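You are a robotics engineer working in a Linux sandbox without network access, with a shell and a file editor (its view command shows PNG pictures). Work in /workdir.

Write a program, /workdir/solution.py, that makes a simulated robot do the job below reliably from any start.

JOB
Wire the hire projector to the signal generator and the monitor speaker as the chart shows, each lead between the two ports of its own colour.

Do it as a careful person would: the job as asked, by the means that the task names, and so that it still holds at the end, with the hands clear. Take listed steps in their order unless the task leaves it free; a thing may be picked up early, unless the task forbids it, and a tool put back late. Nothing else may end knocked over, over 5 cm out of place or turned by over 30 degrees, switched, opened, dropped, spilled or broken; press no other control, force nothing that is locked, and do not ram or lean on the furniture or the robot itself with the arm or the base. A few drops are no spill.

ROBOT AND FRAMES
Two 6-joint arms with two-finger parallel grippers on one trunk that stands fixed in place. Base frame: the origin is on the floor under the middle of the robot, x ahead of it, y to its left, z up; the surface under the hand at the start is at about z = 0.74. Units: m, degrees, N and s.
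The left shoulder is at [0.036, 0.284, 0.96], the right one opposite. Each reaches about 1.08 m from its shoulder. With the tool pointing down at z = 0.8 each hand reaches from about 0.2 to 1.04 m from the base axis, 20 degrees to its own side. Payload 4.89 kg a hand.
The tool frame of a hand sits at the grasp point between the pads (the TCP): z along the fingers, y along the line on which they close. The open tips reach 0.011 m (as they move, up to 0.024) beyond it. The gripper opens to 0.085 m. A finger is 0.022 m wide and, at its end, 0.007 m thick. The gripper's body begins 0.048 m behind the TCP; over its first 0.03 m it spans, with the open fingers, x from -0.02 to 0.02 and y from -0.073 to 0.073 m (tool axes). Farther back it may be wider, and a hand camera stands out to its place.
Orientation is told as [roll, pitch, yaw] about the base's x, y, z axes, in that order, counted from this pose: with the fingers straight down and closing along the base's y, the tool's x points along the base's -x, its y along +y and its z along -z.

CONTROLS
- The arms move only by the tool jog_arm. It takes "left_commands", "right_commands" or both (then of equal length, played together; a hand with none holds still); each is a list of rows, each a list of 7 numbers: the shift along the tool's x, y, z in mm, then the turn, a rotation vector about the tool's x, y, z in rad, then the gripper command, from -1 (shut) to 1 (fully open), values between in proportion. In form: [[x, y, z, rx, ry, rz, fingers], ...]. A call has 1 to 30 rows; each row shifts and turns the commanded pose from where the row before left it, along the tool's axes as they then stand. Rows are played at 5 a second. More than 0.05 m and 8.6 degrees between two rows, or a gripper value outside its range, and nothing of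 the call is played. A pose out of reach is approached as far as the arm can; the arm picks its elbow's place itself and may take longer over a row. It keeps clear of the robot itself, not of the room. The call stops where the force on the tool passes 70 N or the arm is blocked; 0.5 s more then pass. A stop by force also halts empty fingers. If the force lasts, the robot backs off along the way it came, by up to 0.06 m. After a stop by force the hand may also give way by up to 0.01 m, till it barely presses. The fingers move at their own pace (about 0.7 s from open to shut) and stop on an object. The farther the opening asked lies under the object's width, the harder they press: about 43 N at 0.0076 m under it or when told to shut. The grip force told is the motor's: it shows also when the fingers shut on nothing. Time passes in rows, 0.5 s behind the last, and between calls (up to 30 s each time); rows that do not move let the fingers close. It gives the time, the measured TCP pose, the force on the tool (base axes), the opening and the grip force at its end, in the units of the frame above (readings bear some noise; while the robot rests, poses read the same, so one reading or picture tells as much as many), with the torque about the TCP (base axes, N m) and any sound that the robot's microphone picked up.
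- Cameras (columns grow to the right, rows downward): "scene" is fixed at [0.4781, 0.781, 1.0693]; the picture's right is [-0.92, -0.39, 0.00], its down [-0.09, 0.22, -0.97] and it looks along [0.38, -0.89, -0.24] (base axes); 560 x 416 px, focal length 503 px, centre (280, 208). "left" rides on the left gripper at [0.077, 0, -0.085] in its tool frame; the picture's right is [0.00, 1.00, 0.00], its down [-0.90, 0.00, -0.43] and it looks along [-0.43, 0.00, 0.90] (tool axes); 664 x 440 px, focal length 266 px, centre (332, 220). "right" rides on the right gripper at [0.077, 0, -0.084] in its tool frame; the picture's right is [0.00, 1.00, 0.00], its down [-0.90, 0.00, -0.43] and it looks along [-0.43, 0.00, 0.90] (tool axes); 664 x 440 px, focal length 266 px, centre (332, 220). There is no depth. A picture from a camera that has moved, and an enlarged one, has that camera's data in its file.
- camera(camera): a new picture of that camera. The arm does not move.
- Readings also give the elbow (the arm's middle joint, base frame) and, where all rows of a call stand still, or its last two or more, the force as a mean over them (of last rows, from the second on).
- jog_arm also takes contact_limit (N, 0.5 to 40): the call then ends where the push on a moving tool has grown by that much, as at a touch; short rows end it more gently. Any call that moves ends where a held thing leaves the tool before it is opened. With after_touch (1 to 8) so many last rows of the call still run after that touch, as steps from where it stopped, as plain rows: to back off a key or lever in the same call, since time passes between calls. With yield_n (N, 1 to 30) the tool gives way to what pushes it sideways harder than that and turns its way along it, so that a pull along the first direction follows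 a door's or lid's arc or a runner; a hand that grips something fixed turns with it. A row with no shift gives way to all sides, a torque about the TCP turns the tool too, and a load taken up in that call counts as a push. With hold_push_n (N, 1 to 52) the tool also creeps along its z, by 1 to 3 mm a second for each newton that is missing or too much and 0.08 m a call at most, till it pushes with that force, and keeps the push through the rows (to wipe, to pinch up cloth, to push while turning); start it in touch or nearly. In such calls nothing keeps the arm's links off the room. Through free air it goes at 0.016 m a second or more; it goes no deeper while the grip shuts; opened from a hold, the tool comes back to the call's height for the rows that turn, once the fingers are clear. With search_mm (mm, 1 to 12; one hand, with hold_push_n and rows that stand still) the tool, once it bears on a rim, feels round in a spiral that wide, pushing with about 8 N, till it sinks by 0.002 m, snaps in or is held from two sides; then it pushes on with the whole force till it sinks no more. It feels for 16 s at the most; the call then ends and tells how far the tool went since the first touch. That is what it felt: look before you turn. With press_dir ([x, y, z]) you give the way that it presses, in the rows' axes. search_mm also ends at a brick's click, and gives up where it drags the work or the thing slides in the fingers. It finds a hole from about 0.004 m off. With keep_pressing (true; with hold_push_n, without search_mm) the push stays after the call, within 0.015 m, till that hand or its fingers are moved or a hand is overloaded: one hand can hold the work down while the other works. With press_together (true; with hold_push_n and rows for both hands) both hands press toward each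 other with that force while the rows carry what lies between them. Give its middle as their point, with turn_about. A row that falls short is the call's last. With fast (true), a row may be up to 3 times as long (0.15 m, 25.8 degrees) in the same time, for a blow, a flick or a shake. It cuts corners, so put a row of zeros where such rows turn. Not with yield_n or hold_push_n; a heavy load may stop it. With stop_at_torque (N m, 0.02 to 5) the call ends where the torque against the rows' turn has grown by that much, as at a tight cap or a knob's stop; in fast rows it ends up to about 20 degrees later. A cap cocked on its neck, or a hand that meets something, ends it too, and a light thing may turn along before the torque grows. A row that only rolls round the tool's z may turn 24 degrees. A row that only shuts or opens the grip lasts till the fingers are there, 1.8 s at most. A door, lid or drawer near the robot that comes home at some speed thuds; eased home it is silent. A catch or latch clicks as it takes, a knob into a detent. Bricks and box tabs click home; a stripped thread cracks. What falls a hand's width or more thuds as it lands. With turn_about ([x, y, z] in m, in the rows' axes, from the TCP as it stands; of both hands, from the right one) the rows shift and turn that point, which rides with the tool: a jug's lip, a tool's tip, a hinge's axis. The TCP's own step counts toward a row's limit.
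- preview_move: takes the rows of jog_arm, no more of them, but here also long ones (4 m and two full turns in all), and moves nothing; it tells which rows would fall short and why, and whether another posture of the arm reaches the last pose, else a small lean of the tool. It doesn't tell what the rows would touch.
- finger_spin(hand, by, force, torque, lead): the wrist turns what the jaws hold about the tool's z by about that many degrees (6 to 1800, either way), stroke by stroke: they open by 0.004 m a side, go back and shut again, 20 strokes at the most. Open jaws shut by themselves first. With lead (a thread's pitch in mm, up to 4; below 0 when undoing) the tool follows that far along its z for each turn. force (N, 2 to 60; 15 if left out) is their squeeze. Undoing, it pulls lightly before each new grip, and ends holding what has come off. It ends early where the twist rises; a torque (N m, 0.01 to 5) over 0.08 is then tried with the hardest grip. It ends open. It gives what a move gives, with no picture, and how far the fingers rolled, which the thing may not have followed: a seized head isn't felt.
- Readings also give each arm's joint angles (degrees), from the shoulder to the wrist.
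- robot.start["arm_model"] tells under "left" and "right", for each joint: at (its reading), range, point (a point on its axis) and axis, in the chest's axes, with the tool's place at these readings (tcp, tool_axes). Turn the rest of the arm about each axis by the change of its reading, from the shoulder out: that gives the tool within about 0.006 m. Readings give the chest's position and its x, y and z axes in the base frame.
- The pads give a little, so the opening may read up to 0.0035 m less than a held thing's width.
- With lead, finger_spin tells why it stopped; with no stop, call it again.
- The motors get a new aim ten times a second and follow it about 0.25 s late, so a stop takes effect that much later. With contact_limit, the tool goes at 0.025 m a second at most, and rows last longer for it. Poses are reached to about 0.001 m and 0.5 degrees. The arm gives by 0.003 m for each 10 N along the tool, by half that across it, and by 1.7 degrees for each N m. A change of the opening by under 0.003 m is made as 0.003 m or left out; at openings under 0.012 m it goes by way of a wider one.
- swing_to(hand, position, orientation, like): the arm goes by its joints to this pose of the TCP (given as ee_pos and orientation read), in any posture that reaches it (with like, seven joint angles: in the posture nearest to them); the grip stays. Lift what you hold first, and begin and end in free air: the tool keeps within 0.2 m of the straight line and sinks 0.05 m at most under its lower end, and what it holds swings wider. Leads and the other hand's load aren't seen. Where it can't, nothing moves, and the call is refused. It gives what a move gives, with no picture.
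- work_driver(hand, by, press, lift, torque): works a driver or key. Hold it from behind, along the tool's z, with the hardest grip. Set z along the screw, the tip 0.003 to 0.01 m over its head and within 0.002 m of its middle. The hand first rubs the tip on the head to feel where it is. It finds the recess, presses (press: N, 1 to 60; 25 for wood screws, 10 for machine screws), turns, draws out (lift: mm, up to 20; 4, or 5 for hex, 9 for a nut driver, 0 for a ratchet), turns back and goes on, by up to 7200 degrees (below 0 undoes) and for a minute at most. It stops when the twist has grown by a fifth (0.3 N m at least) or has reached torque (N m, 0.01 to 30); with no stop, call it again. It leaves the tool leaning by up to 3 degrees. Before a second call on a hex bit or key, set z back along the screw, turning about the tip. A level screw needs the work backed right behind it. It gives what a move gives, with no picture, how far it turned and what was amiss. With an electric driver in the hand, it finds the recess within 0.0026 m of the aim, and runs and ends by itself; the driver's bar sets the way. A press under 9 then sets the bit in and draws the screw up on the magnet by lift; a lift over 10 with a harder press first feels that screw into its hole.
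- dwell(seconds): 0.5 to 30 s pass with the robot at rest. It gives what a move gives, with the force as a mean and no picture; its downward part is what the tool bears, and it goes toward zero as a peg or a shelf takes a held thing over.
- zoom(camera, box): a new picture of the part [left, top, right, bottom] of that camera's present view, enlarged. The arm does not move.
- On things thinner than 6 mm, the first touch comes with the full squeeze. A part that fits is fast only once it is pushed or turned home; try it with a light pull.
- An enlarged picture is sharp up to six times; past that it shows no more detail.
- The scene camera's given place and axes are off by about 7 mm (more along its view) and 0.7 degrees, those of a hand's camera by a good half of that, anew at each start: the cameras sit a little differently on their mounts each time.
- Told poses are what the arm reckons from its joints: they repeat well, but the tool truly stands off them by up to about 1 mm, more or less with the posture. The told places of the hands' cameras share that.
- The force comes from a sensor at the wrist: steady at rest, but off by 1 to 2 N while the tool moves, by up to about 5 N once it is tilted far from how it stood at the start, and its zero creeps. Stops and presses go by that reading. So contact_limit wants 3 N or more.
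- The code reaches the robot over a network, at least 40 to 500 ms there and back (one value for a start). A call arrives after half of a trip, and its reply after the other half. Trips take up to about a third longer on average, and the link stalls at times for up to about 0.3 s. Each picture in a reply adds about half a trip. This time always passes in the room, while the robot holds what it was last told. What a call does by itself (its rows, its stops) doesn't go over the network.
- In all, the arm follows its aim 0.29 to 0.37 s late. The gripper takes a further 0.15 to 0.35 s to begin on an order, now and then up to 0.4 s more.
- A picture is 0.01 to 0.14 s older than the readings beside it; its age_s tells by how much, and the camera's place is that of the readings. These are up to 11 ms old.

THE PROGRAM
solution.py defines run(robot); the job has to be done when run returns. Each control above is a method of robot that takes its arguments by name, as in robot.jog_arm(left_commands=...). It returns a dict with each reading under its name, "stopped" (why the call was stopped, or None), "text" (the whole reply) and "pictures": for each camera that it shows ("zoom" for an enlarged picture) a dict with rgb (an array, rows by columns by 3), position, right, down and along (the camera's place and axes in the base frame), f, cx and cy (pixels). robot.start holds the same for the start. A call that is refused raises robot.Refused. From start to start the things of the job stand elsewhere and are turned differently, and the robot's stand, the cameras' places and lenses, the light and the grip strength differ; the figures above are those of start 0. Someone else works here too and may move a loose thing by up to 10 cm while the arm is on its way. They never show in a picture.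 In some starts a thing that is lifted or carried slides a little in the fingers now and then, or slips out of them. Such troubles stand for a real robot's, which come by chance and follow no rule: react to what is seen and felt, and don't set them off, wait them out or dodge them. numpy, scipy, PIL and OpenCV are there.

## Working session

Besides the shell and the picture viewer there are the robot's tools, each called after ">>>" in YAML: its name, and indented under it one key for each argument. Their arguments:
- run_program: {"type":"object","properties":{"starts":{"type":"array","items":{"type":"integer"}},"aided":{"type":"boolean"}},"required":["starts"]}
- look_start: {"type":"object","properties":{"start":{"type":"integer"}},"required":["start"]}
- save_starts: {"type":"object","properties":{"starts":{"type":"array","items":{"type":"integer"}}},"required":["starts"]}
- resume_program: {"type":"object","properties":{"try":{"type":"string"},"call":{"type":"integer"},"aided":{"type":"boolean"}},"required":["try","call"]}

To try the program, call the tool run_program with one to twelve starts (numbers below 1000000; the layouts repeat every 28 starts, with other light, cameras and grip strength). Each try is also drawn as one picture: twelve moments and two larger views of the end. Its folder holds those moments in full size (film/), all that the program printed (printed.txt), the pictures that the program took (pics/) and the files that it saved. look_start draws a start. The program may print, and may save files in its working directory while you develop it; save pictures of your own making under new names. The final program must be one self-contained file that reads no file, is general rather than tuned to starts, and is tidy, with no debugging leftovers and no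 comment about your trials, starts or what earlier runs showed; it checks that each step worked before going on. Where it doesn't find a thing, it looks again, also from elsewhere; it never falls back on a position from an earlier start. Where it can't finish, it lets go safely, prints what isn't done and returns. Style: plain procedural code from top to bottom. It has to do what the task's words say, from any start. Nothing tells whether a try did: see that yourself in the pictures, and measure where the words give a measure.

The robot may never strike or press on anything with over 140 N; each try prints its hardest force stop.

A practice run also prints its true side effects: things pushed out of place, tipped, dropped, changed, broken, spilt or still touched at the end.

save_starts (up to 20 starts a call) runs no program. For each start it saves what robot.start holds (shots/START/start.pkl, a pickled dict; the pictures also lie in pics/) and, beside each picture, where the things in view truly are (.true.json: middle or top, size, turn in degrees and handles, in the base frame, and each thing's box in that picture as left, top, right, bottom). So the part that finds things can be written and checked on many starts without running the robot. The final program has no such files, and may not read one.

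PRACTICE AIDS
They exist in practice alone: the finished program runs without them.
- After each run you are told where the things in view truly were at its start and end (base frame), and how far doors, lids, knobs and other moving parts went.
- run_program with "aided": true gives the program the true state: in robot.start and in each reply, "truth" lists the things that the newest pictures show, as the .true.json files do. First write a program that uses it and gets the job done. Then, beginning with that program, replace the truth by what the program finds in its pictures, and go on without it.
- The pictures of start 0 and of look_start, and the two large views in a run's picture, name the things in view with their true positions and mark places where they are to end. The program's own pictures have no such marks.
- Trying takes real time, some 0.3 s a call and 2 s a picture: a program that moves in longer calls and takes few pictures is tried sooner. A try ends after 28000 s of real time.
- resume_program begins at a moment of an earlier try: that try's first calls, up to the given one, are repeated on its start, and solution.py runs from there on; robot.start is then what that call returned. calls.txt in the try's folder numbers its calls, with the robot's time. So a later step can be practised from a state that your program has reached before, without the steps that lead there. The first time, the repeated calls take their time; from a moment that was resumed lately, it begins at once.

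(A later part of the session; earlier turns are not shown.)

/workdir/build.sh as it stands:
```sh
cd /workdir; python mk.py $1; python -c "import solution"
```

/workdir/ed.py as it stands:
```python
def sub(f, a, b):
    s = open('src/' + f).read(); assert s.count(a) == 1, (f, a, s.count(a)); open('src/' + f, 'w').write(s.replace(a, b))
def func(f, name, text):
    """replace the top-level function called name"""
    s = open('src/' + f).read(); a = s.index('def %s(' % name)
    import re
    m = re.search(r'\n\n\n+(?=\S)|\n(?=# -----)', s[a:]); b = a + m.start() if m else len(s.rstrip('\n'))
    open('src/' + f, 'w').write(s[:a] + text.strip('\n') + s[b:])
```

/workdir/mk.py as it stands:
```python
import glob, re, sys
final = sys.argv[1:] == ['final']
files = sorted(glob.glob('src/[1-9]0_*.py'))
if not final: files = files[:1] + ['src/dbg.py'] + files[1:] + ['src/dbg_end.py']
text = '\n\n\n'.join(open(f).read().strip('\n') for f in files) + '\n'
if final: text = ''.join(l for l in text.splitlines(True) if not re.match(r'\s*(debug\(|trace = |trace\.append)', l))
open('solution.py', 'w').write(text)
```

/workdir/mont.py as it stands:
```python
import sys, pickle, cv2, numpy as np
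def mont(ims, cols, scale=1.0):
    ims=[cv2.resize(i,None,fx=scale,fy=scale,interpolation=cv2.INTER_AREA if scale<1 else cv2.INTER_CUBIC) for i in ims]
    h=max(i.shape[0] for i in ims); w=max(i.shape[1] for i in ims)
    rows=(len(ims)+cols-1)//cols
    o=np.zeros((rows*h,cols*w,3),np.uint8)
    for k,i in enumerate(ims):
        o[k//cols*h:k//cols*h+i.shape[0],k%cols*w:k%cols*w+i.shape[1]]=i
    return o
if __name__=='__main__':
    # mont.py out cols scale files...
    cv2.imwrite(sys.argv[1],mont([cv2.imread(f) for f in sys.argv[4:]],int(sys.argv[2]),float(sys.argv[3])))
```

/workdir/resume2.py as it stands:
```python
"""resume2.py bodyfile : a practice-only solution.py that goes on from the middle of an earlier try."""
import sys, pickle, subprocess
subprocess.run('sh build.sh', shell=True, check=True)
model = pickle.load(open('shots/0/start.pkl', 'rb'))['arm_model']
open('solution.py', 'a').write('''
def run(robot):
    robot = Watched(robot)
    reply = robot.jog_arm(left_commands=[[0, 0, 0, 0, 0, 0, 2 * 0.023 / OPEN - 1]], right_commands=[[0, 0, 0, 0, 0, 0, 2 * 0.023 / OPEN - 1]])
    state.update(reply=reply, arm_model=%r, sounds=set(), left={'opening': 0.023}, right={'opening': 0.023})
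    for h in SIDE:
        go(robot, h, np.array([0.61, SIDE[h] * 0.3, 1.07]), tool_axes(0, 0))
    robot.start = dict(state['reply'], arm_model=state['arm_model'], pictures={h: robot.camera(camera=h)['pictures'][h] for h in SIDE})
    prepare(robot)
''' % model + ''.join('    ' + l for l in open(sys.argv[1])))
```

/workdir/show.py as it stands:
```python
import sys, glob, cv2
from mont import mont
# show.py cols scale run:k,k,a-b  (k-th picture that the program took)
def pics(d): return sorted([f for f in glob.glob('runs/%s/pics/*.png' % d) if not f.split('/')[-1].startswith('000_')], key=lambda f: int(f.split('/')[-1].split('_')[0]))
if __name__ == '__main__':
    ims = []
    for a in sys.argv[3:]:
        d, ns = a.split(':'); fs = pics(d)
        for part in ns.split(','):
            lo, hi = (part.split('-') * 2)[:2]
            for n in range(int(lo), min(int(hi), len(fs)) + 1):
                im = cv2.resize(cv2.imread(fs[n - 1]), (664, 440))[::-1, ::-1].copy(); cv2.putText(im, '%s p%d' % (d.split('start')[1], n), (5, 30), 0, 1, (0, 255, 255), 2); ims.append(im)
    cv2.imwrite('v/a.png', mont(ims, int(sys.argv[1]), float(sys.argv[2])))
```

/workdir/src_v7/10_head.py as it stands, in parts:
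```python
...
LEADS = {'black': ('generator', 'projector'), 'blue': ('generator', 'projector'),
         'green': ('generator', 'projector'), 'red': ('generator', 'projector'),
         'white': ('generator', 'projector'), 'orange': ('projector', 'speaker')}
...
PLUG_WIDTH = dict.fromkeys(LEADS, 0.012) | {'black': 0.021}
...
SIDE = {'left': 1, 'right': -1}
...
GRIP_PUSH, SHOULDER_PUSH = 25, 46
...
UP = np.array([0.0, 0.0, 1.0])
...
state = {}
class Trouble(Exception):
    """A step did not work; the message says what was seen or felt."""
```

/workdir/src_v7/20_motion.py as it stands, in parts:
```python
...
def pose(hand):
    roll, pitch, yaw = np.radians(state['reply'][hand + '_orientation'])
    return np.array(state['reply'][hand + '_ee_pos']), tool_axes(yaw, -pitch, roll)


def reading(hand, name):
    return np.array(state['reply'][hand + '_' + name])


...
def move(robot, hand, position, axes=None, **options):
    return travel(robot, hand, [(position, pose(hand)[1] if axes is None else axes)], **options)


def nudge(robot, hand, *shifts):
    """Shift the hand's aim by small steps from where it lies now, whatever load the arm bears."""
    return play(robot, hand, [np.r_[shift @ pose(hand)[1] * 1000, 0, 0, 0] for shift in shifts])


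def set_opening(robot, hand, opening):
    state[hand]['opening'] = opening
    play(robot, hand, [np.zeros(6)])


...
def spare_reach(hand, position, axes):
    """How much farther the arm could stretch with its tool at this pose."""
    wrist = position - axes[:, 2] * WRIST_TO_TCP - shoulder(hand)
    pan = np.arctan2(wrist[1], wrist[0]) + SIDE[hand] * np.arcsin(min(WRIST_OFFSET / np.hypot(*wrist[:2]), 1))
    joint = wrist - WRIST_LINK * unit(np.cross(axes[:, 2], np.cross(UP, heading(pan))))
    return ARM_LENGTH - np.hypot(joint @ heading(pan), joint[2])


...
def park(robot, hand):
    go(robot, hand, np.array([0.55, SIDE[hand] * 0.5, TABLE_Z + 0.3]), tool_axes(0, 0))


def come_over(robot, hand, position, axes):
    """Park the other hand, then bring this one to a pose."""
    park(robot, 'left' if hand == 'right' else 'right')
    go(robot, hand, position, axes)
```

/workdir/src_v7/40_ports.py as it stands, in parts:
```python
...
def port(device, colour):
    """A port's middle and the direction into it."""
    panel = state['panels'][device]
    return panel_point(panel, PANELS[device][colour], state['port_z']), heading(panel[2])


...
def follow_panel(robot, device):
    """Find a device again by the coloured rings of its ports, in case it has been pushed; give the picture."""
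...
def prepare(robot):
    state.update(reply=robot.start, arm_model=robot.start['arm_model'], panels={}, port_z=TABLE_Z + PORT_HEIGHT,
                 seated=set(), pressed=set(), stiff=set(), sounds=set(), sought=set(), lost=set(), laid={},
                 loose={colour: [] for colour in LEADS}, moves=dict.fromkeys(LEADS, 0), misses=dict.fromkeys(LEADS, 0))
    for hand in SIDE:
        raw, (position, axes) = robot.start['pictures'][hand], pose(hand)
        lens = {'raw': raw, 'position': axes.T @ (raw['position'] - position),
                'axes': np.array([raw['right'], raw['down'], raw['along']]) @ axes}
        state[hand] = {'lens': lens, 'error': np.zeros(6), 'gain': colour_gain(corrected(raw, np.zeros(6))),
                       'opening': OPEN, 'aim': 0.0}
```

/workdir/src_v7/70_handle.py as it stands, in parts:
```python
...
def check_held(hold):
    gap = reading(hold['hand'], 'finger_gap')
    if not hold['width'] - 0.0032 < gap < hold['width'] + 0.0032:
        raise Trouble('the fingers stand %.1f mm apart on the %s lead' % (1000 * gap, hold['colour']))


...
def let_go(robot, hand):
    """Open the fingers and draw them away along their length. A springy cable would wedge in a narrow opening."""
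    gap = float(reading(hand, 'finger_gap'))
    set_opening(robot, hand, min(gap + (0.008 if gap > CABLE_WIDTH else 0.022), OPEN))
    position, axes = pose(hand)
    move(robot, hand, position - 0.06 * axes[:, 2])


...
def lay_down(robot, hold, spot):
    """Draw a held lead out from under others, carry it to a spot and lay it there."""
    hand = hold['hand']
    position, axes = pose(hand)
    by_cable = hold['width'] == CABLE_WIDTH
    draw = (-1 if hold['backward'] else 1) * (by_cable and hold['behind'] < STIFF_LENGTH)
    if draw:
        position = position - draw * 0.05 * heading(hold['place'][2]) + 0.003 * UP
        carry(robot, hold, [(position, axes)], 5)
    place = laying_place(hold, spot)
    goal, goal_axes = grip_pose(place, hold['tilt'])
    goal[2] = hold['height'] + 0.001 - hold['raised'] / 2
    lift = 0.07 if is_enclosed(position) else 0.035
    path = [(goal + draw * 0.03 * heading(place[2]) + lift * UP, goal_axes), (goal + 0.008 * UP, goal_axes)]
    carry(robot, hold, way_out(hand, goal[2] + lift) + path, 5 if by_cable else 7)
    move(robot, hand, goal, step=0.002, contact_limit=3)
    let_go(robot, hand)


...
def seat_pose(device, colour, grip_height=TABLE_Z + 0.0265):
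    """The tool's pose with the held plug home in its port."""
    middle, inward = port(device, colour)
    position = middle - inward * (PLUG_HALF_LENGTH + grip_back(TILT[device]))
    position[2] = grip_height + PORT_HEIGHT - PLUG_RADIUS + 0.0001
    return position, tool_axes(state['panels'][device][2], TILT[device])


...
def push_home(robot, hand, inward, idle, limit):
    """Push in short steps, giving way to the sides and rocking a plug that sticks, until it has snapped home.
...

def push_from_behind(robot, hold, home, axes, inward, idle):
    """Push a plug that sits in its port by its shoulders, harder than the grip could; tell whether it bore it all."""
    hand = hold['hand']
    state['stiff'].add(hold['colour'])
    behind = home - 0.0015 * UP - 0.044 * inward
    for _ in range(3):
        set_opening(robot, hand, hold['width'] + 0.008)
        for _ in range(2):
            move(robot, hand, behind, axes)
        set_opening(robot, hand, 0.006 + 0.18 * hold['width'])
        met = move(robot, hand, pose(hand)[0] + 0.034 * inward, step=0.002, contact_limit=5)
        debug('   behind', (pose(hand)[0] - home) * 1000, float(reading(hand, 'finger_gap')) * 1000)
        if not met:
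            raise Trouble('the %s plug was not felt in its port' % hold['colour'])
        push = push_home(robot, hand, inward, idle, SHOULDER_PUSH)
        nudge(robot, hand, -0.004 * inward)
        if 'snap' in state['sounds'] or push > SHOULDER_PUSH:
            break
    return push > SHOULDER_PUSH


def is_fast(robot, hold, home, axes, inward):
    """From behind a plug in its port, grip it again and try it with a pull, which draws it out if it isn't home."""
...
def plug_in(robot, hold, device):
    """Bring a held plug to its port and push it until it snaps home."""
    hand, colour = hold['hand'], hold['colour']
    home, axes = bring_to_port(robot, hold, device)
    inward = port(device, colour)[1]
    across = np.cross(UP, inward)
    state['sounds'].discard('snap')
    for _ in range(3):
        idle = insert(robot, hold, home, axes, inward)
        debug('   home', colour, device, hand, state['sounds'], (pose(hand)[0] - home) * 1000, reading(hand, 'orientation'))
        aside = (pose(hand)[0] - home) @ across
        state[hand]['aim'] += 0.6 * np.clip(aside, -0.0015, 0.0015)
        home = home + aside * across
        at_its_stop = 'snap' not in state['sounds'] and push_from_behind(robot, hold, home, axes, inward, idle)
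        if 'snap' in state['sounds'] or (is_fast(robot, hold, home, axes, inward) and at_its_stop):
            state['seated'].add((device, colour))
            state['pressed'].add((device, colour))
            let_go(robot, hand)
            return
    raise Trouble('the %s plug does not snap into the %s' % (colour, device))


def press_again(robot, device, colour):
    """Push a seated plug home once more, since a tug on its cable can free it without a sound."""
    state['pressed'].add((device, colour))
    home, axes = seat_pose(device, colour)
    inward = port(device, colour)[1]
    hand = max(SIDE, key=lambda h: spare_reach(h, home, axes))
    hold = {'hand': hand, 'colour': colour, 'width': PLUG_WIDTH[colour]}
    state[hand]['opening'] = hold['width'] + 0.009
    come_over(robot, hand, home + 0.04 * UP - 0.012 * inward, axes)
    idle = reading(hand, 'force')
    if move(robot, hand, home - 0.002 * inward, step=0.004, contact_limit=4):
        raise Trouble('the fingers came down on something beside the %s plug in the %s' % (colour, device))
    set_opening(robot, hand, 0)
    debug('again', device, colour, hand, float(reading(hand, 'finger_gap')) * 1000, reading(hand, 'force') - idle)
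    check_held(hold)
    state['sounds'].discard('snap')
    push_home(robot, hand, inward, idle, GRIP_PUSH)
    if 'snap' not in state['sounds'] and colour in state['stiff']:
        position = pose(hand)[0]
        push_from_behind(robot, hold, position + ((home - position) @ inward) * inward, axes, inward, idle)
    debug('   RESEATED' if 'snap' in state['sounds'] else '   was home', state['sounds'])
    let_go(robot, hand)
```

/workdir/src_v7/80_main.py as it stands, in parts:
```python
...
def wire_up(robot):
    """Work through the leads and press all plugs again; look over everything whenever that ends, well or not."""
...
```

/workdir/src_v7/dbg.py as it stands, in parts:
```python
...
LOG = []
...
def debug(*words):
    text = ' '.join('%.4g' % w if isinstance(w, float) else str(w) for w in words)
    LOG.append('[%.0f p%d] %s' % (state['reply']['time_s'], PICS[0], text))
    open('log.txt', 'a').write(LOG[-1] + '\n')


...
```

View /workdir/v/a.png

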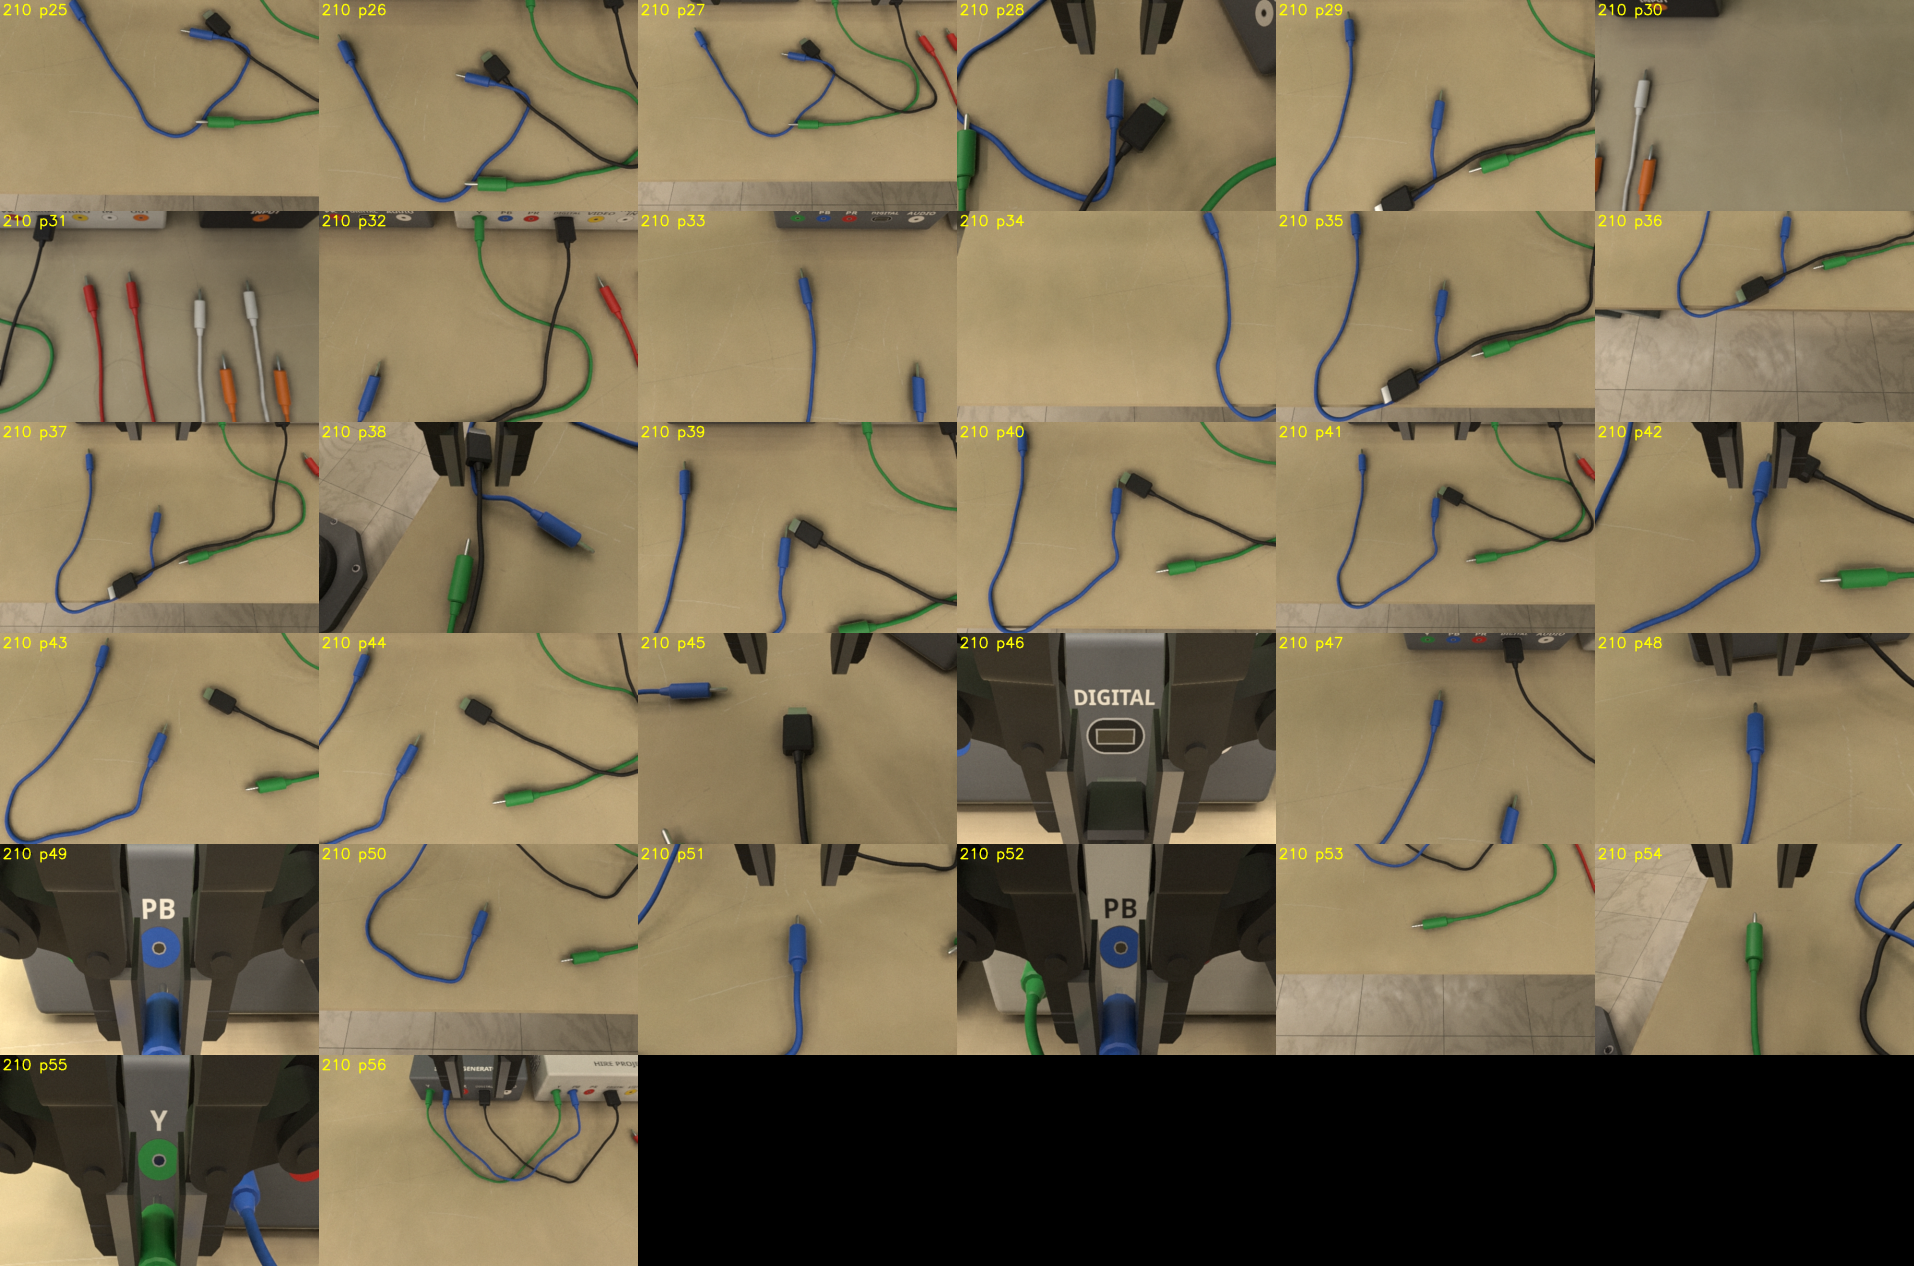

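View /workdir/runs/036_start88/film.png

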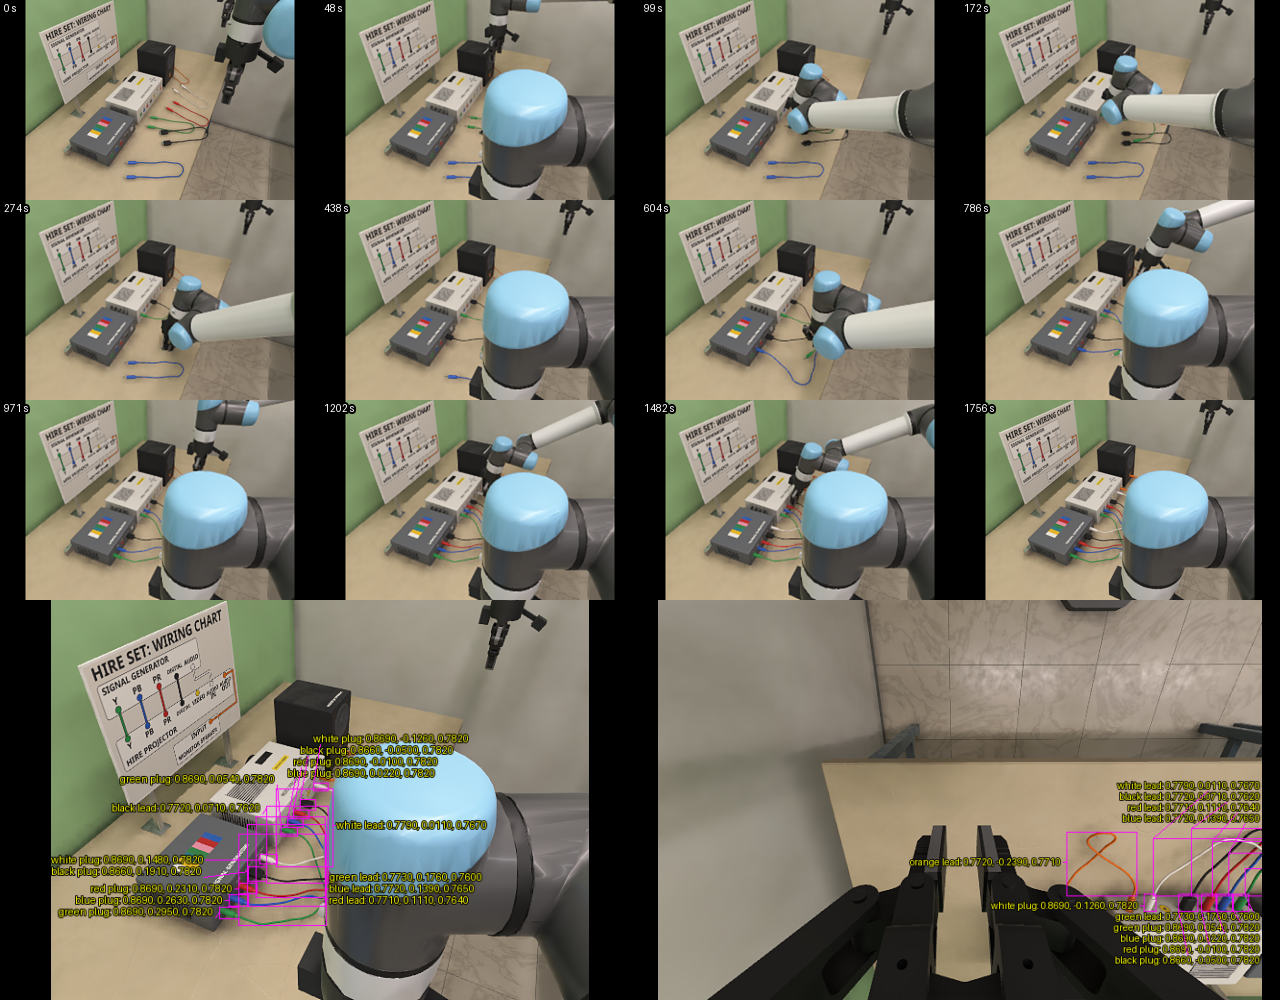

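```bash
cd /workdir && python show.py 3 0.75 036_start126:39-44
```

```text
(no output)
```

View /workdir/v/a.png

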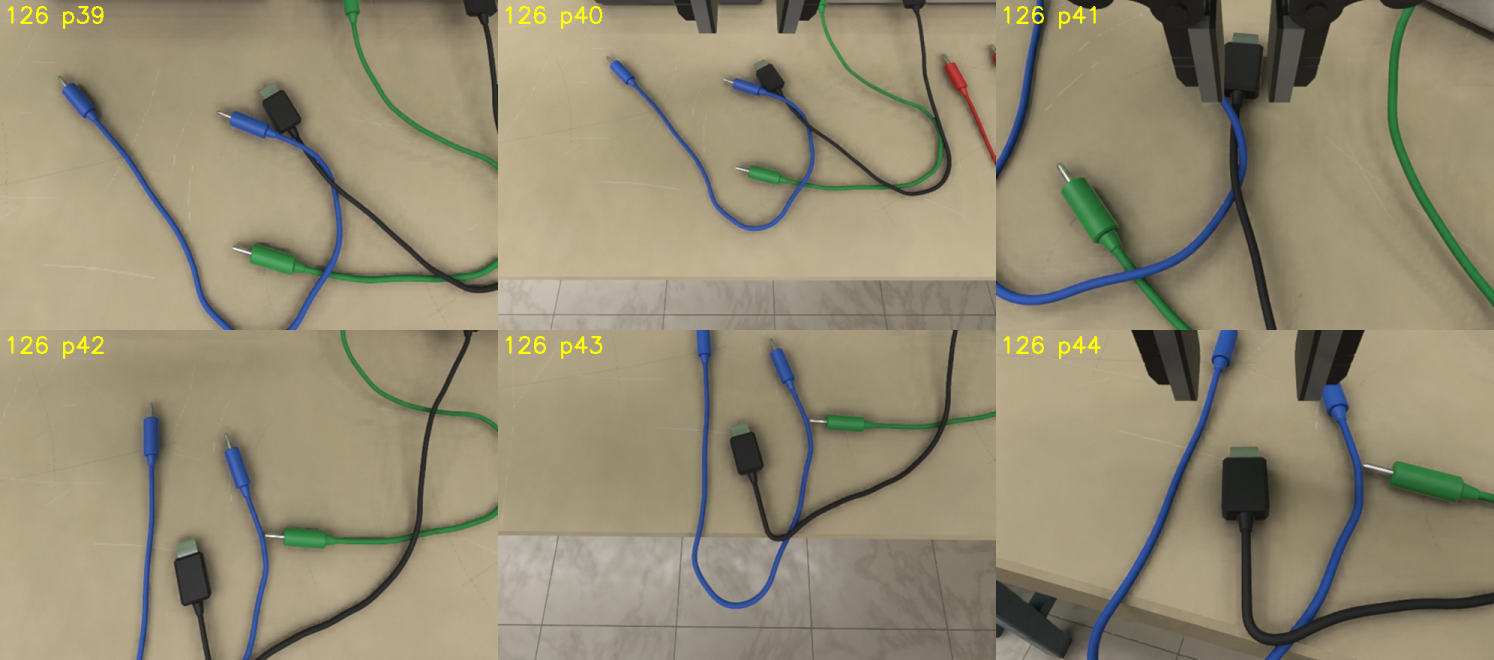

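```bash
cd /workdir && python - <<'E'
import glob,re,collections
for run in sorted(glob.glob('runs/036_*')+glob.glob('runs/028_*')):
    L=open(run+'/log.txt').read().split('\n'); out=[]
    for i,l in enumerate(L):
        if '   push' in l and '*' in l:
            f=[int(x) for x in re.findall(r':(-?\d+),',l)]
            pre=[int(x) for x in re.findall(r':(-?\d+),-?\d+,-?\d+(?![\d*])',l)]
            name=next((m.split()[3:5] for m in L[i+1:i+2] if ' home ' in m), None) or next(m.split()[3:5] for m in L[i::-1] if ' home ' in m or 'again' in m)
            out.append('%s%s:%d'%(name[0][:3],name[1][0],max(pre or [0])))
    print(run[5:],' '.join(out))
E
grep -c RESEATED runs/036_*/log.txt
```

```text
028_start103 grep:17 blap:19 blag:14 blug:27 blup:15 greg:20 redp:14 redg:11 whip:24 whig:18 orap:19 oras:20
028_start109 grep:29 blap:21 blag:15 blug:11 blup:10 greg:14 redp:27 redg:11 whip:9 whig:11 oras:19 orap:13
028_start131 grep:13 blap:17 blag:13 blug:20 blup:12 greg:10 redp:20 redg:11 whip:19 whig:10 orap:21 oras:20
028_start137 blap:13 blag:12 blug:19 blup:15 grep:20 greg:8 redp:19 redg:11 whip:18 whig:18 oras:18 orap:15
028_start65 grep:9 blap:23 blag:21 blug:10 blup:12 greg:15 redp:17 redg:15 whip:11 whig:15 oras:23 orap:10
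028_start69 grep:11 blap:15 blag:9 blug:11 blup:13 greg:14 redp:9 redg:11 whip:9 whig:13 oras:19 orap:14
028_start77 grep:11 blap:16 blag:13 blug:18 blup:15 greg:15 redp:20 redg:10 whip:18 whig:19 oras:20 orap:14
028_start79 blap:14 blag:11 blug:12 blup:20 grep:16 greg:13 redp:18 redg:19 whip:18 whig:17 orap:19 oras:13
028_start82 grep:18 blag:19 blap:15 blug:15 blup:12 greg:18 redp:13 redg:19 whip:10 whig:13 oras:9 orap:13
028_start90 blap:14 blag:14 blug:12 blup:14 grep:19 greg:18 redp:8 redg:16 whip:14 whig:13 orap:12 oras:15
036_start100 grep:14 blap:22 blag:16 blug:14 blup:15 greg:19 redp:15 redg:18 whip:9 whig:17 oras:14 orap:14
036_start101 blap:21 blag:18 blug:17 blup:9 grep:15 greg:10 redp:10 redg:15 whip:13 whig:11 orap:21 oras:11
036_start102 blup:15 grep:15 blag:13 blap:23 blug:20 greg:15 redp:19 redg:16 whip:17 whig:15 orap:13
036_start104 grep:16 blap:20 blag:14 blug:11 blup:18 greg:11 redp:21 redg:15 whig:14 whip:13 orap:16 oras:11
036_start106 blap:23 blag:13 blup:19 blug:15 grep:14 greg:19 redp:26 redg:14 whip:10 whig:19 oras:19 orap:9
036_start108 blap:23 blag:15 blug:11 blup:10 grep:15 greg:10 redp:13 redg:9 whig:23 whip:19 orap:14 oras:16
036_start126 grep:19 blap:17 blag:13 blup:9 blug:17 greg:10 redp:19 redg:13 whip:21 whig:18 oras:22 orap:22
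036_start88 grep:15 blap:19 blag:22 blug:9 blup:21 greg:13 redp:22 redg:9 whip:25 whig:21 orap:12 oras:9
036_start91 grep:10 blap:16 blag:14 blug:18 blup:20 greg:13 redp:11 redg:11 whip:12 whig:11 oras:10 orap:10
036_start93 grep:16 blap:24 blag:21 blug:14 blup:15 greg:11 redp:11 redg:21 whip:10 whig:9 oras:23 orap:18
036_start94 grep:15 blap:22 blag:15 blug:21 blup:21 greg:14 redp:21 redg:16 whig:11 whip:14 oras:19 orap:10
036_start98 grep:13 blap:18 blag:13 blug:26 blup:21 greg:16 redp:19 redg:19 whip:19 whig:19 orap:17 oras:22
runs/036_start100/log.txt:0
runs/036_start101/log.txt:0
runs/036_start102/log.txt:0
runs/036_start104/log.txt:0
runs/036_start106/log.txt:0
runs/036_start108/log.txt:0
runs/036_start126/log.txt:0
runs/036_start88/log.txt:0
runs/036_start91/log.txt:0
runs/036_start93/log.txt:0
runs/036_start94/log.txt:0
runs/036_start98/log.txt:0
```

```bash
cd /workdir && cat > e1.py <<'E'
from ed import *
func('70_handle.py', 'push_from_behind', '''
def push_from_behind(robot, hold, home, axes, inward, idle):
    """Push a plug that sits in its port by its shoulders, harder than the grip could; tell whether it bore it all."""
    hand = hold['hand']
    state['stiff'].add(hold['colour'])
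    behind = home - 0.0015 * UP - 0.044 * inward
    for _ in range(3):
        set_opening(robot, hand, hold['width'] + 0.008)
        behind += (pose(hand)[0] - behind) * [1, 1, 0] - (pose(hand)[0] - behind) @ inward * inward
        for _ in range(2):
            move(robot, hand, behind, axes)
        set_opening(robot, hand, 0.006 + 0.18 * hold['width'])
        met = move(robot, hand, pose(hand)[0] + 0.042 * inward, step=0.002, contact_limit=5)
        debug('   behind', (pose(hand)[0] - home) * 1000, float(reading(hand, 'finger_gap')) * 1000)
        if not met:
            raise Trouble('the %s plug was not felt in its port' % hold['colour'])
        push = push_home(robot, hand, inward, idle, SHOULDER_PUSH)
        nudge(robot, hand, -0.004 * inward)
        if 'snap' in state['sounds'] or push > SHOULDER_PUSH:
            break
    return push > SHOULDER_PUSH
'''.replace('''        behind += (pose(hand)[0] - behind) * [1, 1, 0] - (pose(hand)[0] - behind) @ inward * inward
''', '''        behind += ((pose(hand)[0] - behind) @ across) * across
''').replace('''    hand = hold['hand']
''', '''    hand, across = hold['hand'], np.cross(UP, inward)
''') + '''

def leave_port(robot, hand, device, home):
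    """Let go of a plug in its port. A push that ended off its mark may have slid the case, so find that again."""
    off_its_mark = np.linalg.norm((pose(hand)[0] - home)[:2]) > 0.004
    let_go(robot, hand)
    if off_its_mark:
        follow_panel(robot, device)
''')
sub('70_handle.py', '''            state['pressed'].add((device, colour))
            let_go(robot, hand)
            return
''', '''            state['pressed'].add((device, colour))
            leave_port(robot, hand, device, home)
            return
''')
func('70_handle.py', 'press_again', '''
def press_again(robot, device, colour):
    """Push a seated plug home once more, since a tug on its cable can free it without a sound."""
    state['pressed'].add((device, colour))
    for _ in range(3):
        home, axes = seat_pose(device, colour)
        inward = port(device, colour)[1]
        hand = max(SIDE, key=lambda h: spare_reach(h, home, axes))
        state[hand]['opening'] = PLUG_WIDTH[colour] + 0.012
        come_over(robot, hand, home + 0.04 * UP - 0.012 * inward, axes)
        idle = reading(hand, 'force')
        if not move(robot, hand, home - 0.002 * inward, step=0.004, contact_limit=4):
            break
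        debug('   DESCENT', device, colour, (pose(hand)[0] - home) * 1000)
        follow_panel(robot, device)
    else:
        raise Trouble('the fingers came down on something beside the %s plug in the %s' % (colour, device))
    hold = {'hand': hand, 'colour': colour, 'width': PLUG_WIDTH[colour]}
    set_opening(robot, hand, 0)
    debug('again', device, colour, hand, float(reading(hand, 'finger_gap')) * 1000, reading(hand, 'force') - idle)
    check_held(hold)
    state['sounds'].discard('snap')
    slipped = push_home(robot, hand, inward, idle, GRIP_PUSH) < GRIP_PUSH
    if 'snap' not in state['sounds'] and (slipped or colour in state['stiff']):
        push_from_behind(robot, hold, home, axes, inward, idle)
    debug('   RESEATED' if 'snap' in state['sounds'] else '   was home', state['sounds'])
    leave_port(robot, hand, device, home)
''')
sub('40_ports.py', "stiff=set()", "stiff={'black'}")
E
python e1.py && sed -n '/^def push_from_behind/,$p' src/70_handle.py; grep -n -E ' 1(09|10|11|12)[0-9]\.' runs/036_start100/calls.txt
```

```text
def push_from_behind(robot, hold, home, axes, inward, idle):
    """Push a plug that sits in its port by its shoulders, harder than the grip could; tell whether it bore it all."""
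    hand, across = hold['hand'], np.cross(UP, inward)
    state['stiff'].add(hold['colour'])
    behind = home - 0.0015 * UP - 0.044 * inward
    for _ in range(3):
        set_opening(robot, hand, hold['width'] + 0.008)
        behind += ((pose(hand)[0] - behind) @ across) * across
        for _ in range(2):
            move(robot, hand, behind, axes)
        set_opening(robot, hand, 0.006 + 0.18 * hold['width'])
        met = move(robot, hand, pose(hand)[0] + 0.042 * inward, step=0.002, contact_limit=5)
        debug('   behind', (pose(hand)[0] - home) * 1000, float(reading(hand, 'finger_gap')) * 1000)
        if not met:
            raise Trouble('the %s plug was not felt in its port' % hold['colour'])
        push = push_home(robot, hand, inward, idle, SHOULDER_PUSH)
        nudge(robot, hand, -0.004 * inward)
        if 'snap' in state['sounds'] or push > SHOULDER_PUSH:
            break
    return push > SHOULDER_PUSH


def leave_port(robot, hand, device, home):
    """Let go of a plug in its port. A push that ended off its mark may have slid the case, so find that again."""
    off_its_mark = np.linalg.norm((pose(hand)[0] - home)[:2]) > 0.004
    let_go(robot, hand)
    if off_its_mark:
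        follow_panel(robot, device)


def is_fast(robot, hold, home, axes, inward):
    """From behind a plug in its port, grip it again and try it with a pull, which draws it out if it isn't home."""
    hand = hold['hand']
    grip = home + ((pose(hand)[0] - home) @ inward + 0.026) * inward
    set_opening(robot, hand, hold['width'] + 0.008)
    move(robot, hand, grip, axes, step=0.004, contact_limit=8)
    set_opening(robot, hand, 0)
    check_held(hold)
    fast = move(robot, hand, grip - 0.014 * inward, step=0.002, contact_limit=10)
    debug('   pull', bool(fast), (grip - home) * 1000, (pose(hand)[0] - home) * 1000, reading(hand, 'force'))
    if fast:
        move(robot, hand, grip)
    return bool(fast)


def plug_in(robot, hold, device):
    """Bring a held plug to its port and push it until it snaps home."""
    hand, colour = hold['hand'], hold['colour']
    home, axes = bring_to_port(robot, hold, device)
    inward = port(device, colour)[1]
    across = np.cross(UP, inward)
    state['sounds'].discard('snap')
    for _ in range(3):
        idle = insert(robot, hold, home, axes, inward)
        debug('   home', colour, device, hand, state['sounds'], (pose(hand)[0] - home) * 1000, reading(hand, 'orientation'))
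        aside = (pose(hand)[0] - home) @ across
        state[hand]['aim'] += 0.6 * np.clip(aside, -0.0015, 0.0015)
        home = home + aside * across
        at_its_stop = 'snap' not in state['sounds'] and push_from_behind(robot, hold, home, axes, inward, idle)
        if 'snap' in state['sounds'] or (is_fast(robot, hold, home, axes, inward) and at_its_stop):
            state['seated'].add((device, colour))
            state['pressed'].add((device, colour))
            leave_port(robot, hand, device, home)
            return
    raise Trouble('the %s plug does not snap into the %s' % (colour, device))


def press_again(robot, device, colour):
    """Push a seated plug home once more, since a tug on its cable can free it without a sound."""
    state['pressed'].add((device, colour))
    for _ in range(3):
        home, axes = seat_pose(device, colour)
        inward = port(device, colour)[1]
        hand = max(SIDE, key=lambda h: spare_reach(h, home, axes))
        state[hand]['opening'] = PLUG_WIDTH[colour] + 0.012
        come_over(robot, hand, home + 0.04 * UP - 0.012 * inward, axes)
        idle = reading(hand, 'force')
        if not move(robot, hand, home - 0.002 * inward, step=0.004, contact_limit=4):
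            break
        debug('   DESCENT', device, colour, (pose(hand)[0] - home) * 1000)
        follow_panel(robot, device)
    else:
        raise Trouble('the fingers came down on something beside the %s plug in the %s' % (colour, device))
    hold = {'hand': hand, 'colour': colour, 'width': PLUG_WIDTH[colour]}
    set_opening(robot, hand, 0)
    debug('again', device, colour, hand, float(reading(hand, 'finger_gap')) * 1000, reading(hand, 'force') - idle)
    check_held(hold)
    state['sounds'].discard('snap')
    slipped = push_home(robot, hand, inward, idle, GRIP_PUSH) < GRIP_PUSH
    if 'snap' not in state['sounds'] and (slipped or colour in state['stiff']):
        push_from_behind(robot, hold, home, axes, inward, idle)
    debug('   RESEATED' if 'snap' in state['sounds'] else '   was home', state['sounds'])
    leave_port(robot, hand, device, home)
665:665 1091.1 s jog_arm
666:666 1092.0 s jog_arm
667:667 1092.9 s jog_arm
668:668 1093.8 s jog_arm
669:669 1094.7 s jog_arm
670:670 1095.6 s jog_arm
671:671 1096.5 s jog_arm
672:672 1097.8 s jog_arm
673:673 1098.9 s jog_arm
674:674 1101.6 s jog_arm
675:675 1104.5 s jog_arm
676:676 1105.8 s jog_arm
677:677 1106.7 s jog_arm
678:678 1107.6 s jog_arm
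679:679 1108.5 s jog_arm
680:680 1109.4 s jog_arm
681:681 1110.3 s jog_arm
682:682 1111.2 s jog_arm
683:683 1112.1 s jog_arm
684:684 1113.0 s jog_arm
685:685 1113.9 s jog_arm
686:686 1116.2 s jog_arm
687:687 1117.5 s jog_arm
688:688 1120.0 s jog_arm
689:689 1123.0 s jog_arm
690:690 1124.2 s jog_arm
691:691 1125.3 s jog_arm
692:692 1127.5 s jog_arm
693:693 1127.5 s zoom
694:694 1129.3 s jog_arm
695:695 1129.3 s zoom
```

```bash
cd /workdir && ls body* ; grep survey runs/036_start100/log.txt; grep survey runs/036_start88/log.txt; ls runs | tail -22; tail -25 runs/033_*/solution.py | cut -c1-200
```

```text
body1.py
body2.py
[17 p8] survey left 43 0.07765 [-1.7269  2.5608  1.8522  0.0729 -1.9365  3.9384] 0.7816 {'generator': array([0.8692, 0.3913, 0.0048]), 'projector': array([ 0.8783,  0.1537, -0.0002])}
[37 p16] survey right 37 0.04751 [-2.0232 -0.4556 -3.0423  2.1695 -1.938  -0.0777] 0.7818 {'generator': array([0.8692, 0.3913, 0.0048]), 'projector': array([0.8795, 0.1532, 0.0007]), 'speaker': array([ 0.8744, -0.1999, -0.    ])}
[19 p8] survey left 49 0.06911 [ 0.0139 -4.0174 -3.4889 -3.891  -1.9401  2.1843] 0.7829 {'generator': array([0.872 , 0.295 , 0.0044]), 'projector': array([ 0.8789,  0.0537, -0.0001])}
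[42 p16] survey right 37 0.05597 [-1.6575  1.6447  0.4154 -2.1924 -3.852  -4.0658] 0.7821 {'generator': array([0.872 , 0.295 , 0.0044]), 'projector': array([ 0.8802,  0.0527, -0.0012]), 'speaker': array([ 0.8802, -0.3014, -0.    ])}
031_start206
031_start207
031_start208
031_start209
031_start210
031_start211
032_start203
033_start203
034_start210
035_start210
036_start100
036_start101
036_start102
036_start104
036_start106
036_start108
036_start126
036_start88
036_start91
036_start93
036_start94
036_start98


_run = run
def run(robot):
    _run(Watched(robot))

def run(robot):
    robot = Watched(robot)
    reply = robot.jog_arm(left_commands=[[0, 0, 0, 0, 0, 0, 2 * 0.023 / OPEN - 1]], right_commands=[[0, 0, 0, 0, 0, 0, 2 * 0.023 / OPEN - 1]])
    state.update(reply=reply, arm_model={'left': {'at': [9.8, 12.95, 0.0, 85.81, 98.77, 90.03, 9.83], 'range': [[-170.0, 170.0], [-95.0, 112.0], [0.0, 0.0], [2.0, 164.0], [-66.0, 273.0], [-170.0, 170.
    for h in SIDE:
        go(robot, h, np.array([0.61, SIDE[h] * 0.3, 1.07]), tool_axes(0, 0))
    robot.start = dict(state['reply'], arm_model=state['arm_model'], pictures={h: robot.camera(camera=h)['pictures'][h] for h in SIDE})
    prepare(robot)
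    state.update(panels={'generator': np.array([0.884, 0.294, 0.005]), 'projector': np.array([0.884, 0.054, -0.005]), 'speaker': np.array([0.884, -0.31, 0])})
    state['seated'] = {(d, c) for c in ('black', 'blue', 'green', 'red') for d in LEADS[c]} | {('projector', 'white')}
    state['stiff'] = {'black', 'blue', 'green'}
    for device, colour in sorted(state['seated'] - state['pressed'], key=lambda end: port(*end)[0][1]):
        try:
            press_again(robot, device, colour)
        except Trouble as t:
            debug('TROUBLE', t)
            for h in SIDE: give_up(robot, h)
    inspect(robot)
    print('\n'.join(LOG))
```

```bash
cd /workdir && cat > body3.py <<'E'
state['left']['error'] = np.array([-1.7269, 2.5608, 1.8522, 0.0729, -1.9365, 3.9384]) / 1000
state['right']['error'] = np.array([-2.0232, -0.4556, -3.0423, 2.1695, -1.938, -0.0777]) / 1000
state.update(port_z=0.7818, panels={'generator': np.array([0.8792, 0.3913, 0.0048]), 'projector': np.array([0.8835, 0.1532, 0.0007]), 'speaker': np.array([0.8744, -0.1999, 0])})
state['seated'] = {(d, c) for c in LEADS for d in LEADS[c]}
state['pressed'] = {e for e in state['seated'] if e[0] != 'generator'}
follow_panel(robot, 'generator')
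wire_up(robot)
for h in SIDE: park(robot, h)
print('\n'.join(l for l in LOG if 'inspect' not in l))
E
python resume2.py body3.py
```

```text
(no output)
```

>>> resume_program:
  try: "036_start100"
  call: 673

```text
start 100: the program ran to its end; ended at 1243 s after 98 calls; force stops 0; side effects: none; picture: runs/037_start100/film.png
truly, at the start (base frame, m): green lead middle [0.711, 0.112, 0.743]; green plug middle [0.829, 0.135, 0.746], turned -93.0 degrees; green plug middle [0.826, 0.075, 0.746], turned -93.0 degrees; blue lead middle [0.62, 0.322, 0.742]; blue plug middle [0.722, 0.385, 0.746], turned -73.0 degrees; blue plug middle [0.74, 0.328, 0.746], turned -73.0 degrees; red lead middle [0.662, 0.021, 0.743]; red plug middle [0.782, 0.028, 0.746], turned -101.0 degrees; red plug middle [0.77, -0.031, 0.746], turned -101.0 degrees; black lead middle [0.7, 0.256, 0.743]; black plug middle [0.812, 0.291, 0.746], turned -87.0 degrees; black plug middle [0.815, 0.231, 0.746], turned -87.0 degrees; white lead middle [0.711, -0.164, 0.743]; white plug middle [0.83, -0.148, 0.746], turned -97.0 degrees; white plug middle [0.822, -0.208, 0.746], turned -97.0 degrees; orange lead middle [0.683, -0.338, 0.743]
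truly, at the end (base frame, m): green lead middle [0.773, 0.274, 0.762]; green plug middle [0.869, 0.393, 0.782], turned -89.0 degrees; green plug middle [0.869, 0.154, 0.782], turned -90.0 degrees; blue lead middle [0.771, 0.241, 0.764]; blue plug middle [0.869, 0.361, 0.782], turned -89.0 degrees; blue plug middle [0.869, 0.122, 0.782], turned -90.0 degrees; red lead middle [0.77, 0.209, 0.765]; red plug middle [0.869, 0.329, 0.782], turned -89.0 degrees; red plug middle [0.869, 0.09, 0.782], turned -90.0 degrees; black lead middle [0.772, 0.175, 0.763]; black plug middle [0.866, 0.289, 0.782], turned -90.0 degrees; black plug middle [0.866, 0.05, 0.782], turned -90.0 degrees; white lead middle [0.778, 0.109, 0.768]; white plug middle [0.869, 0.245, 0.782], turned -89.0 degrees; white plug middle [0.869, -0.026, 0.782], turned -90.0 degrees; orange lead middle [0.758, -0.132, 0.762]
[1114 p3] follow generator 0.9705 [-5.3  1.4  0. ] 0
[1114 p3] scan 0 [] {}
[1120 p3] again generator white left 12 [-0.2  0.2  0. ]
[1127 p3]    push 0.0^0.0:0,0,0 0.1^0.1:8,1,1 0.2^0.2:14,-0,2 0.6^0.4:16,1,0 1.9^0.3:19,-2,0 5.4^-0.1:15,-3,-0 6.2^0.0:19,-2,0 6.3^0.2:27,0,2 [-26.8   0.3   1.9]
[1128 p3]    was home set()
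[1133 p4] follow generator 0.9684 [ 2.3 -3.   0. ] 0.6875
[1140 p4] again generator black left 21.2 [-0.2  0.1  0.4]
[1145 p4]    push 0.0^0.0:0,0,0 0.2^0.2:7,1,2 0.3^0.3:13,0,3 1.4^0.6:13,1,1 1.6^0.7:19,0,2 1.8^0.9:25,-1,3 [-25.1  -1.2   3.2]
[1154 p4]    behind [-22.2693   0.0758  -2.1   ] 9.6
[1172 p4]    push 0.0^0.0:1,-0,-0 0.3^0.0:8,1,1 0.5^0.1:11,0,2 0.7^0.5:18,1,1 0.8^0.6:24,-1,2 1.0^0.7:30,1,4 1.4^1.8:34,-0,4 1.7^1.9:41,1,3 2.7^1.8:43,5,3 3.1^1.9:45,4,2 3.3^2.0:50,2,1 [-50.2   2.5   1.5]
[1174 p4]    was home set()
[1180 p5] follow generator 0.969 [3. 3. 0.] 0
[1187 p5] again generator red left 12 [-0.7  1.8  0.5]
[1191 p5]    push 0.0^0.0:1,2,0 0.1^0.1:8,2,2 0.2^0.3:14,1,2 0.4^0.5:20,-1,1 0.6^0.5:27,-0,2 [-26.5  -0.4   2.3]
[1192 p5]    was home set()
[1201 p5] again generator blue left 12 [-0.1  2.3 -0.2]
[1205 p5]    push 0.0^0.0:0,2,-0 0.1^0.1:7,2,1 0.2^0.3:12,1,2 0.4^0.4:21,1,3 0.5^0.5:23,1,2 0.7^0.6:29,-0,2 [-28.8  -0.2   2.4]
[1206 p5]    was home set()
[1216 p5] again generator green left 12.4 [-0.9  2.2  0.1]
[1219 p5]    push 0.0^0.0:1,2,0 0.1^0.1:8,2,1 0.2^0.2:14,0,2 0.5^0.2:21,2,2 0.9^0.4:25,0,2 [-25.2   0.1   1.6]
[1220 p5]    was home set()
[1225 p6] follow generator 0.9659 [ 0.7 -0.   0. ] 0
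[1230 p8] follow projector 0.9565 [-3.7  0.7  0. ] 0
[1238 p10] follow speaker 0.9657 [ 6.7 -0.7  0. ] 0
```

```bash
cd /workdir && cp -r src src_v8 && sh build.sh final && python lint.py; awk 'length>120' solution.py; wc -l solution.py; grep -n -i -E 'debug|trace\b|log\.txt|open\(' solution.py; cp solution.py final_038.py; ls runs | tail -3
```

```text
unused top run
1339 solution.py
036_start94
036_start98
037_start100
```

```bash
cd /workdir; for d in runs/036_* runs/037_* runs/031_*; do echo $d $(stat -c %y $d/solution.py | cut -c6-19) $(stat -c %y $d/pics/$(ls -tr $d/pics | head -1) | cut -c12-19) $(stat -c %y $d/film.png | cut -c12-19) $(tail -1 $d/calls.txt); done
```

```text
runs/036_start100 12-31 18:30:21 00:00:00 00:00:00 755 1215.5 s jog_arm
runs/036_start101 12-31 18:29:51 00:00:00 00:00:00 656 1189.7 s jog_arm
runs/036_start102 12-31 18:29:27 00:00:00 00:00:00 649 1159.6 s jog_arm
runs/036_start104 12-31 18:29:50 00:00:00 00:00:00 624 1034.7 s jog_arm
runs/036_start106 12-31 18:29:25 00:00:00 00:00:00 750 1462.9 s jog_arm
runs/036_start108 12-31 18:30:23 00:00:00 00:00:00 700 1150.5 s jog_arm
runs/036_start126 12-31 18:29:49 00:00:00 00:00:00 1005 1934.9 s jog_arm
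runs/036_start88 12-31 18:29:53 00:00:00 00:00:00 1045 1755.9 s jog_arm
runs/036_start91 12-31 18:30:26 00:00:00 00:00:00 725 1246.1 s jog_arm
runs/036_start93 12-31 18:30:23 00:00:00 00:00:00 786 1504.5 s jog_arm
runs/036_start94 12-31 18:29:25 00:00:00 00:00:00 647 1174.0 s jog_arm
runs/036_start98 12-31 18:29:26 00:00:00 00:00:00 767 1347.7 s jog_arm
runs/037_start100 12-31 20:01:35 00:00:00 00:00:00 771 1243.2 s jog_arm
runs/031_start200 12-31 15:55:07 00:00:00 00:00:00 712 1238.2 s jog_arm
runs/031_start201 12-31 15:55:51 00:00:00 00:00:00 510 827.8 s jog_arm
runs/031_start202 12-31 15:55:50 00:00:00 00:00:00 511 842.3 s jog_arm
runs/031_start203 12-31 15:55:06 00:00:00 00:00:00 534 861.8 s jog_arm
runs/031_start204 12-31 15:55:27 00:00:00 00:00:00 460 784.4 s jog_arm
runs/031_start205 12-31 15:55:06 00:00:00 00:00:00 623 1082.3 s jog_arm
runs/031_start206 12-31 15:55:29 00:00:00 00:00:00 737 1389.6 s jog_arm
runs/031_start207 12-31 15:55:30 00:00:00 00:00:00 515 949.8 s jog_arm
runs/031_start208 12-31 15:55:06 00:00:00 00:00:00 457 811.4 s jog_arm
runs/031_start209 12-31 15:55:49 00:00:00 00:00:00 462 768.0 s jog_arm
runs/031_start210 12-31 15:55:51 00:00:00 00:00:00 728 1436.0 s jog_arm
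runs/031_start211 12-31 15:55:30 00:00:00 00:00:00 518 1071.9 s jog_arm
```

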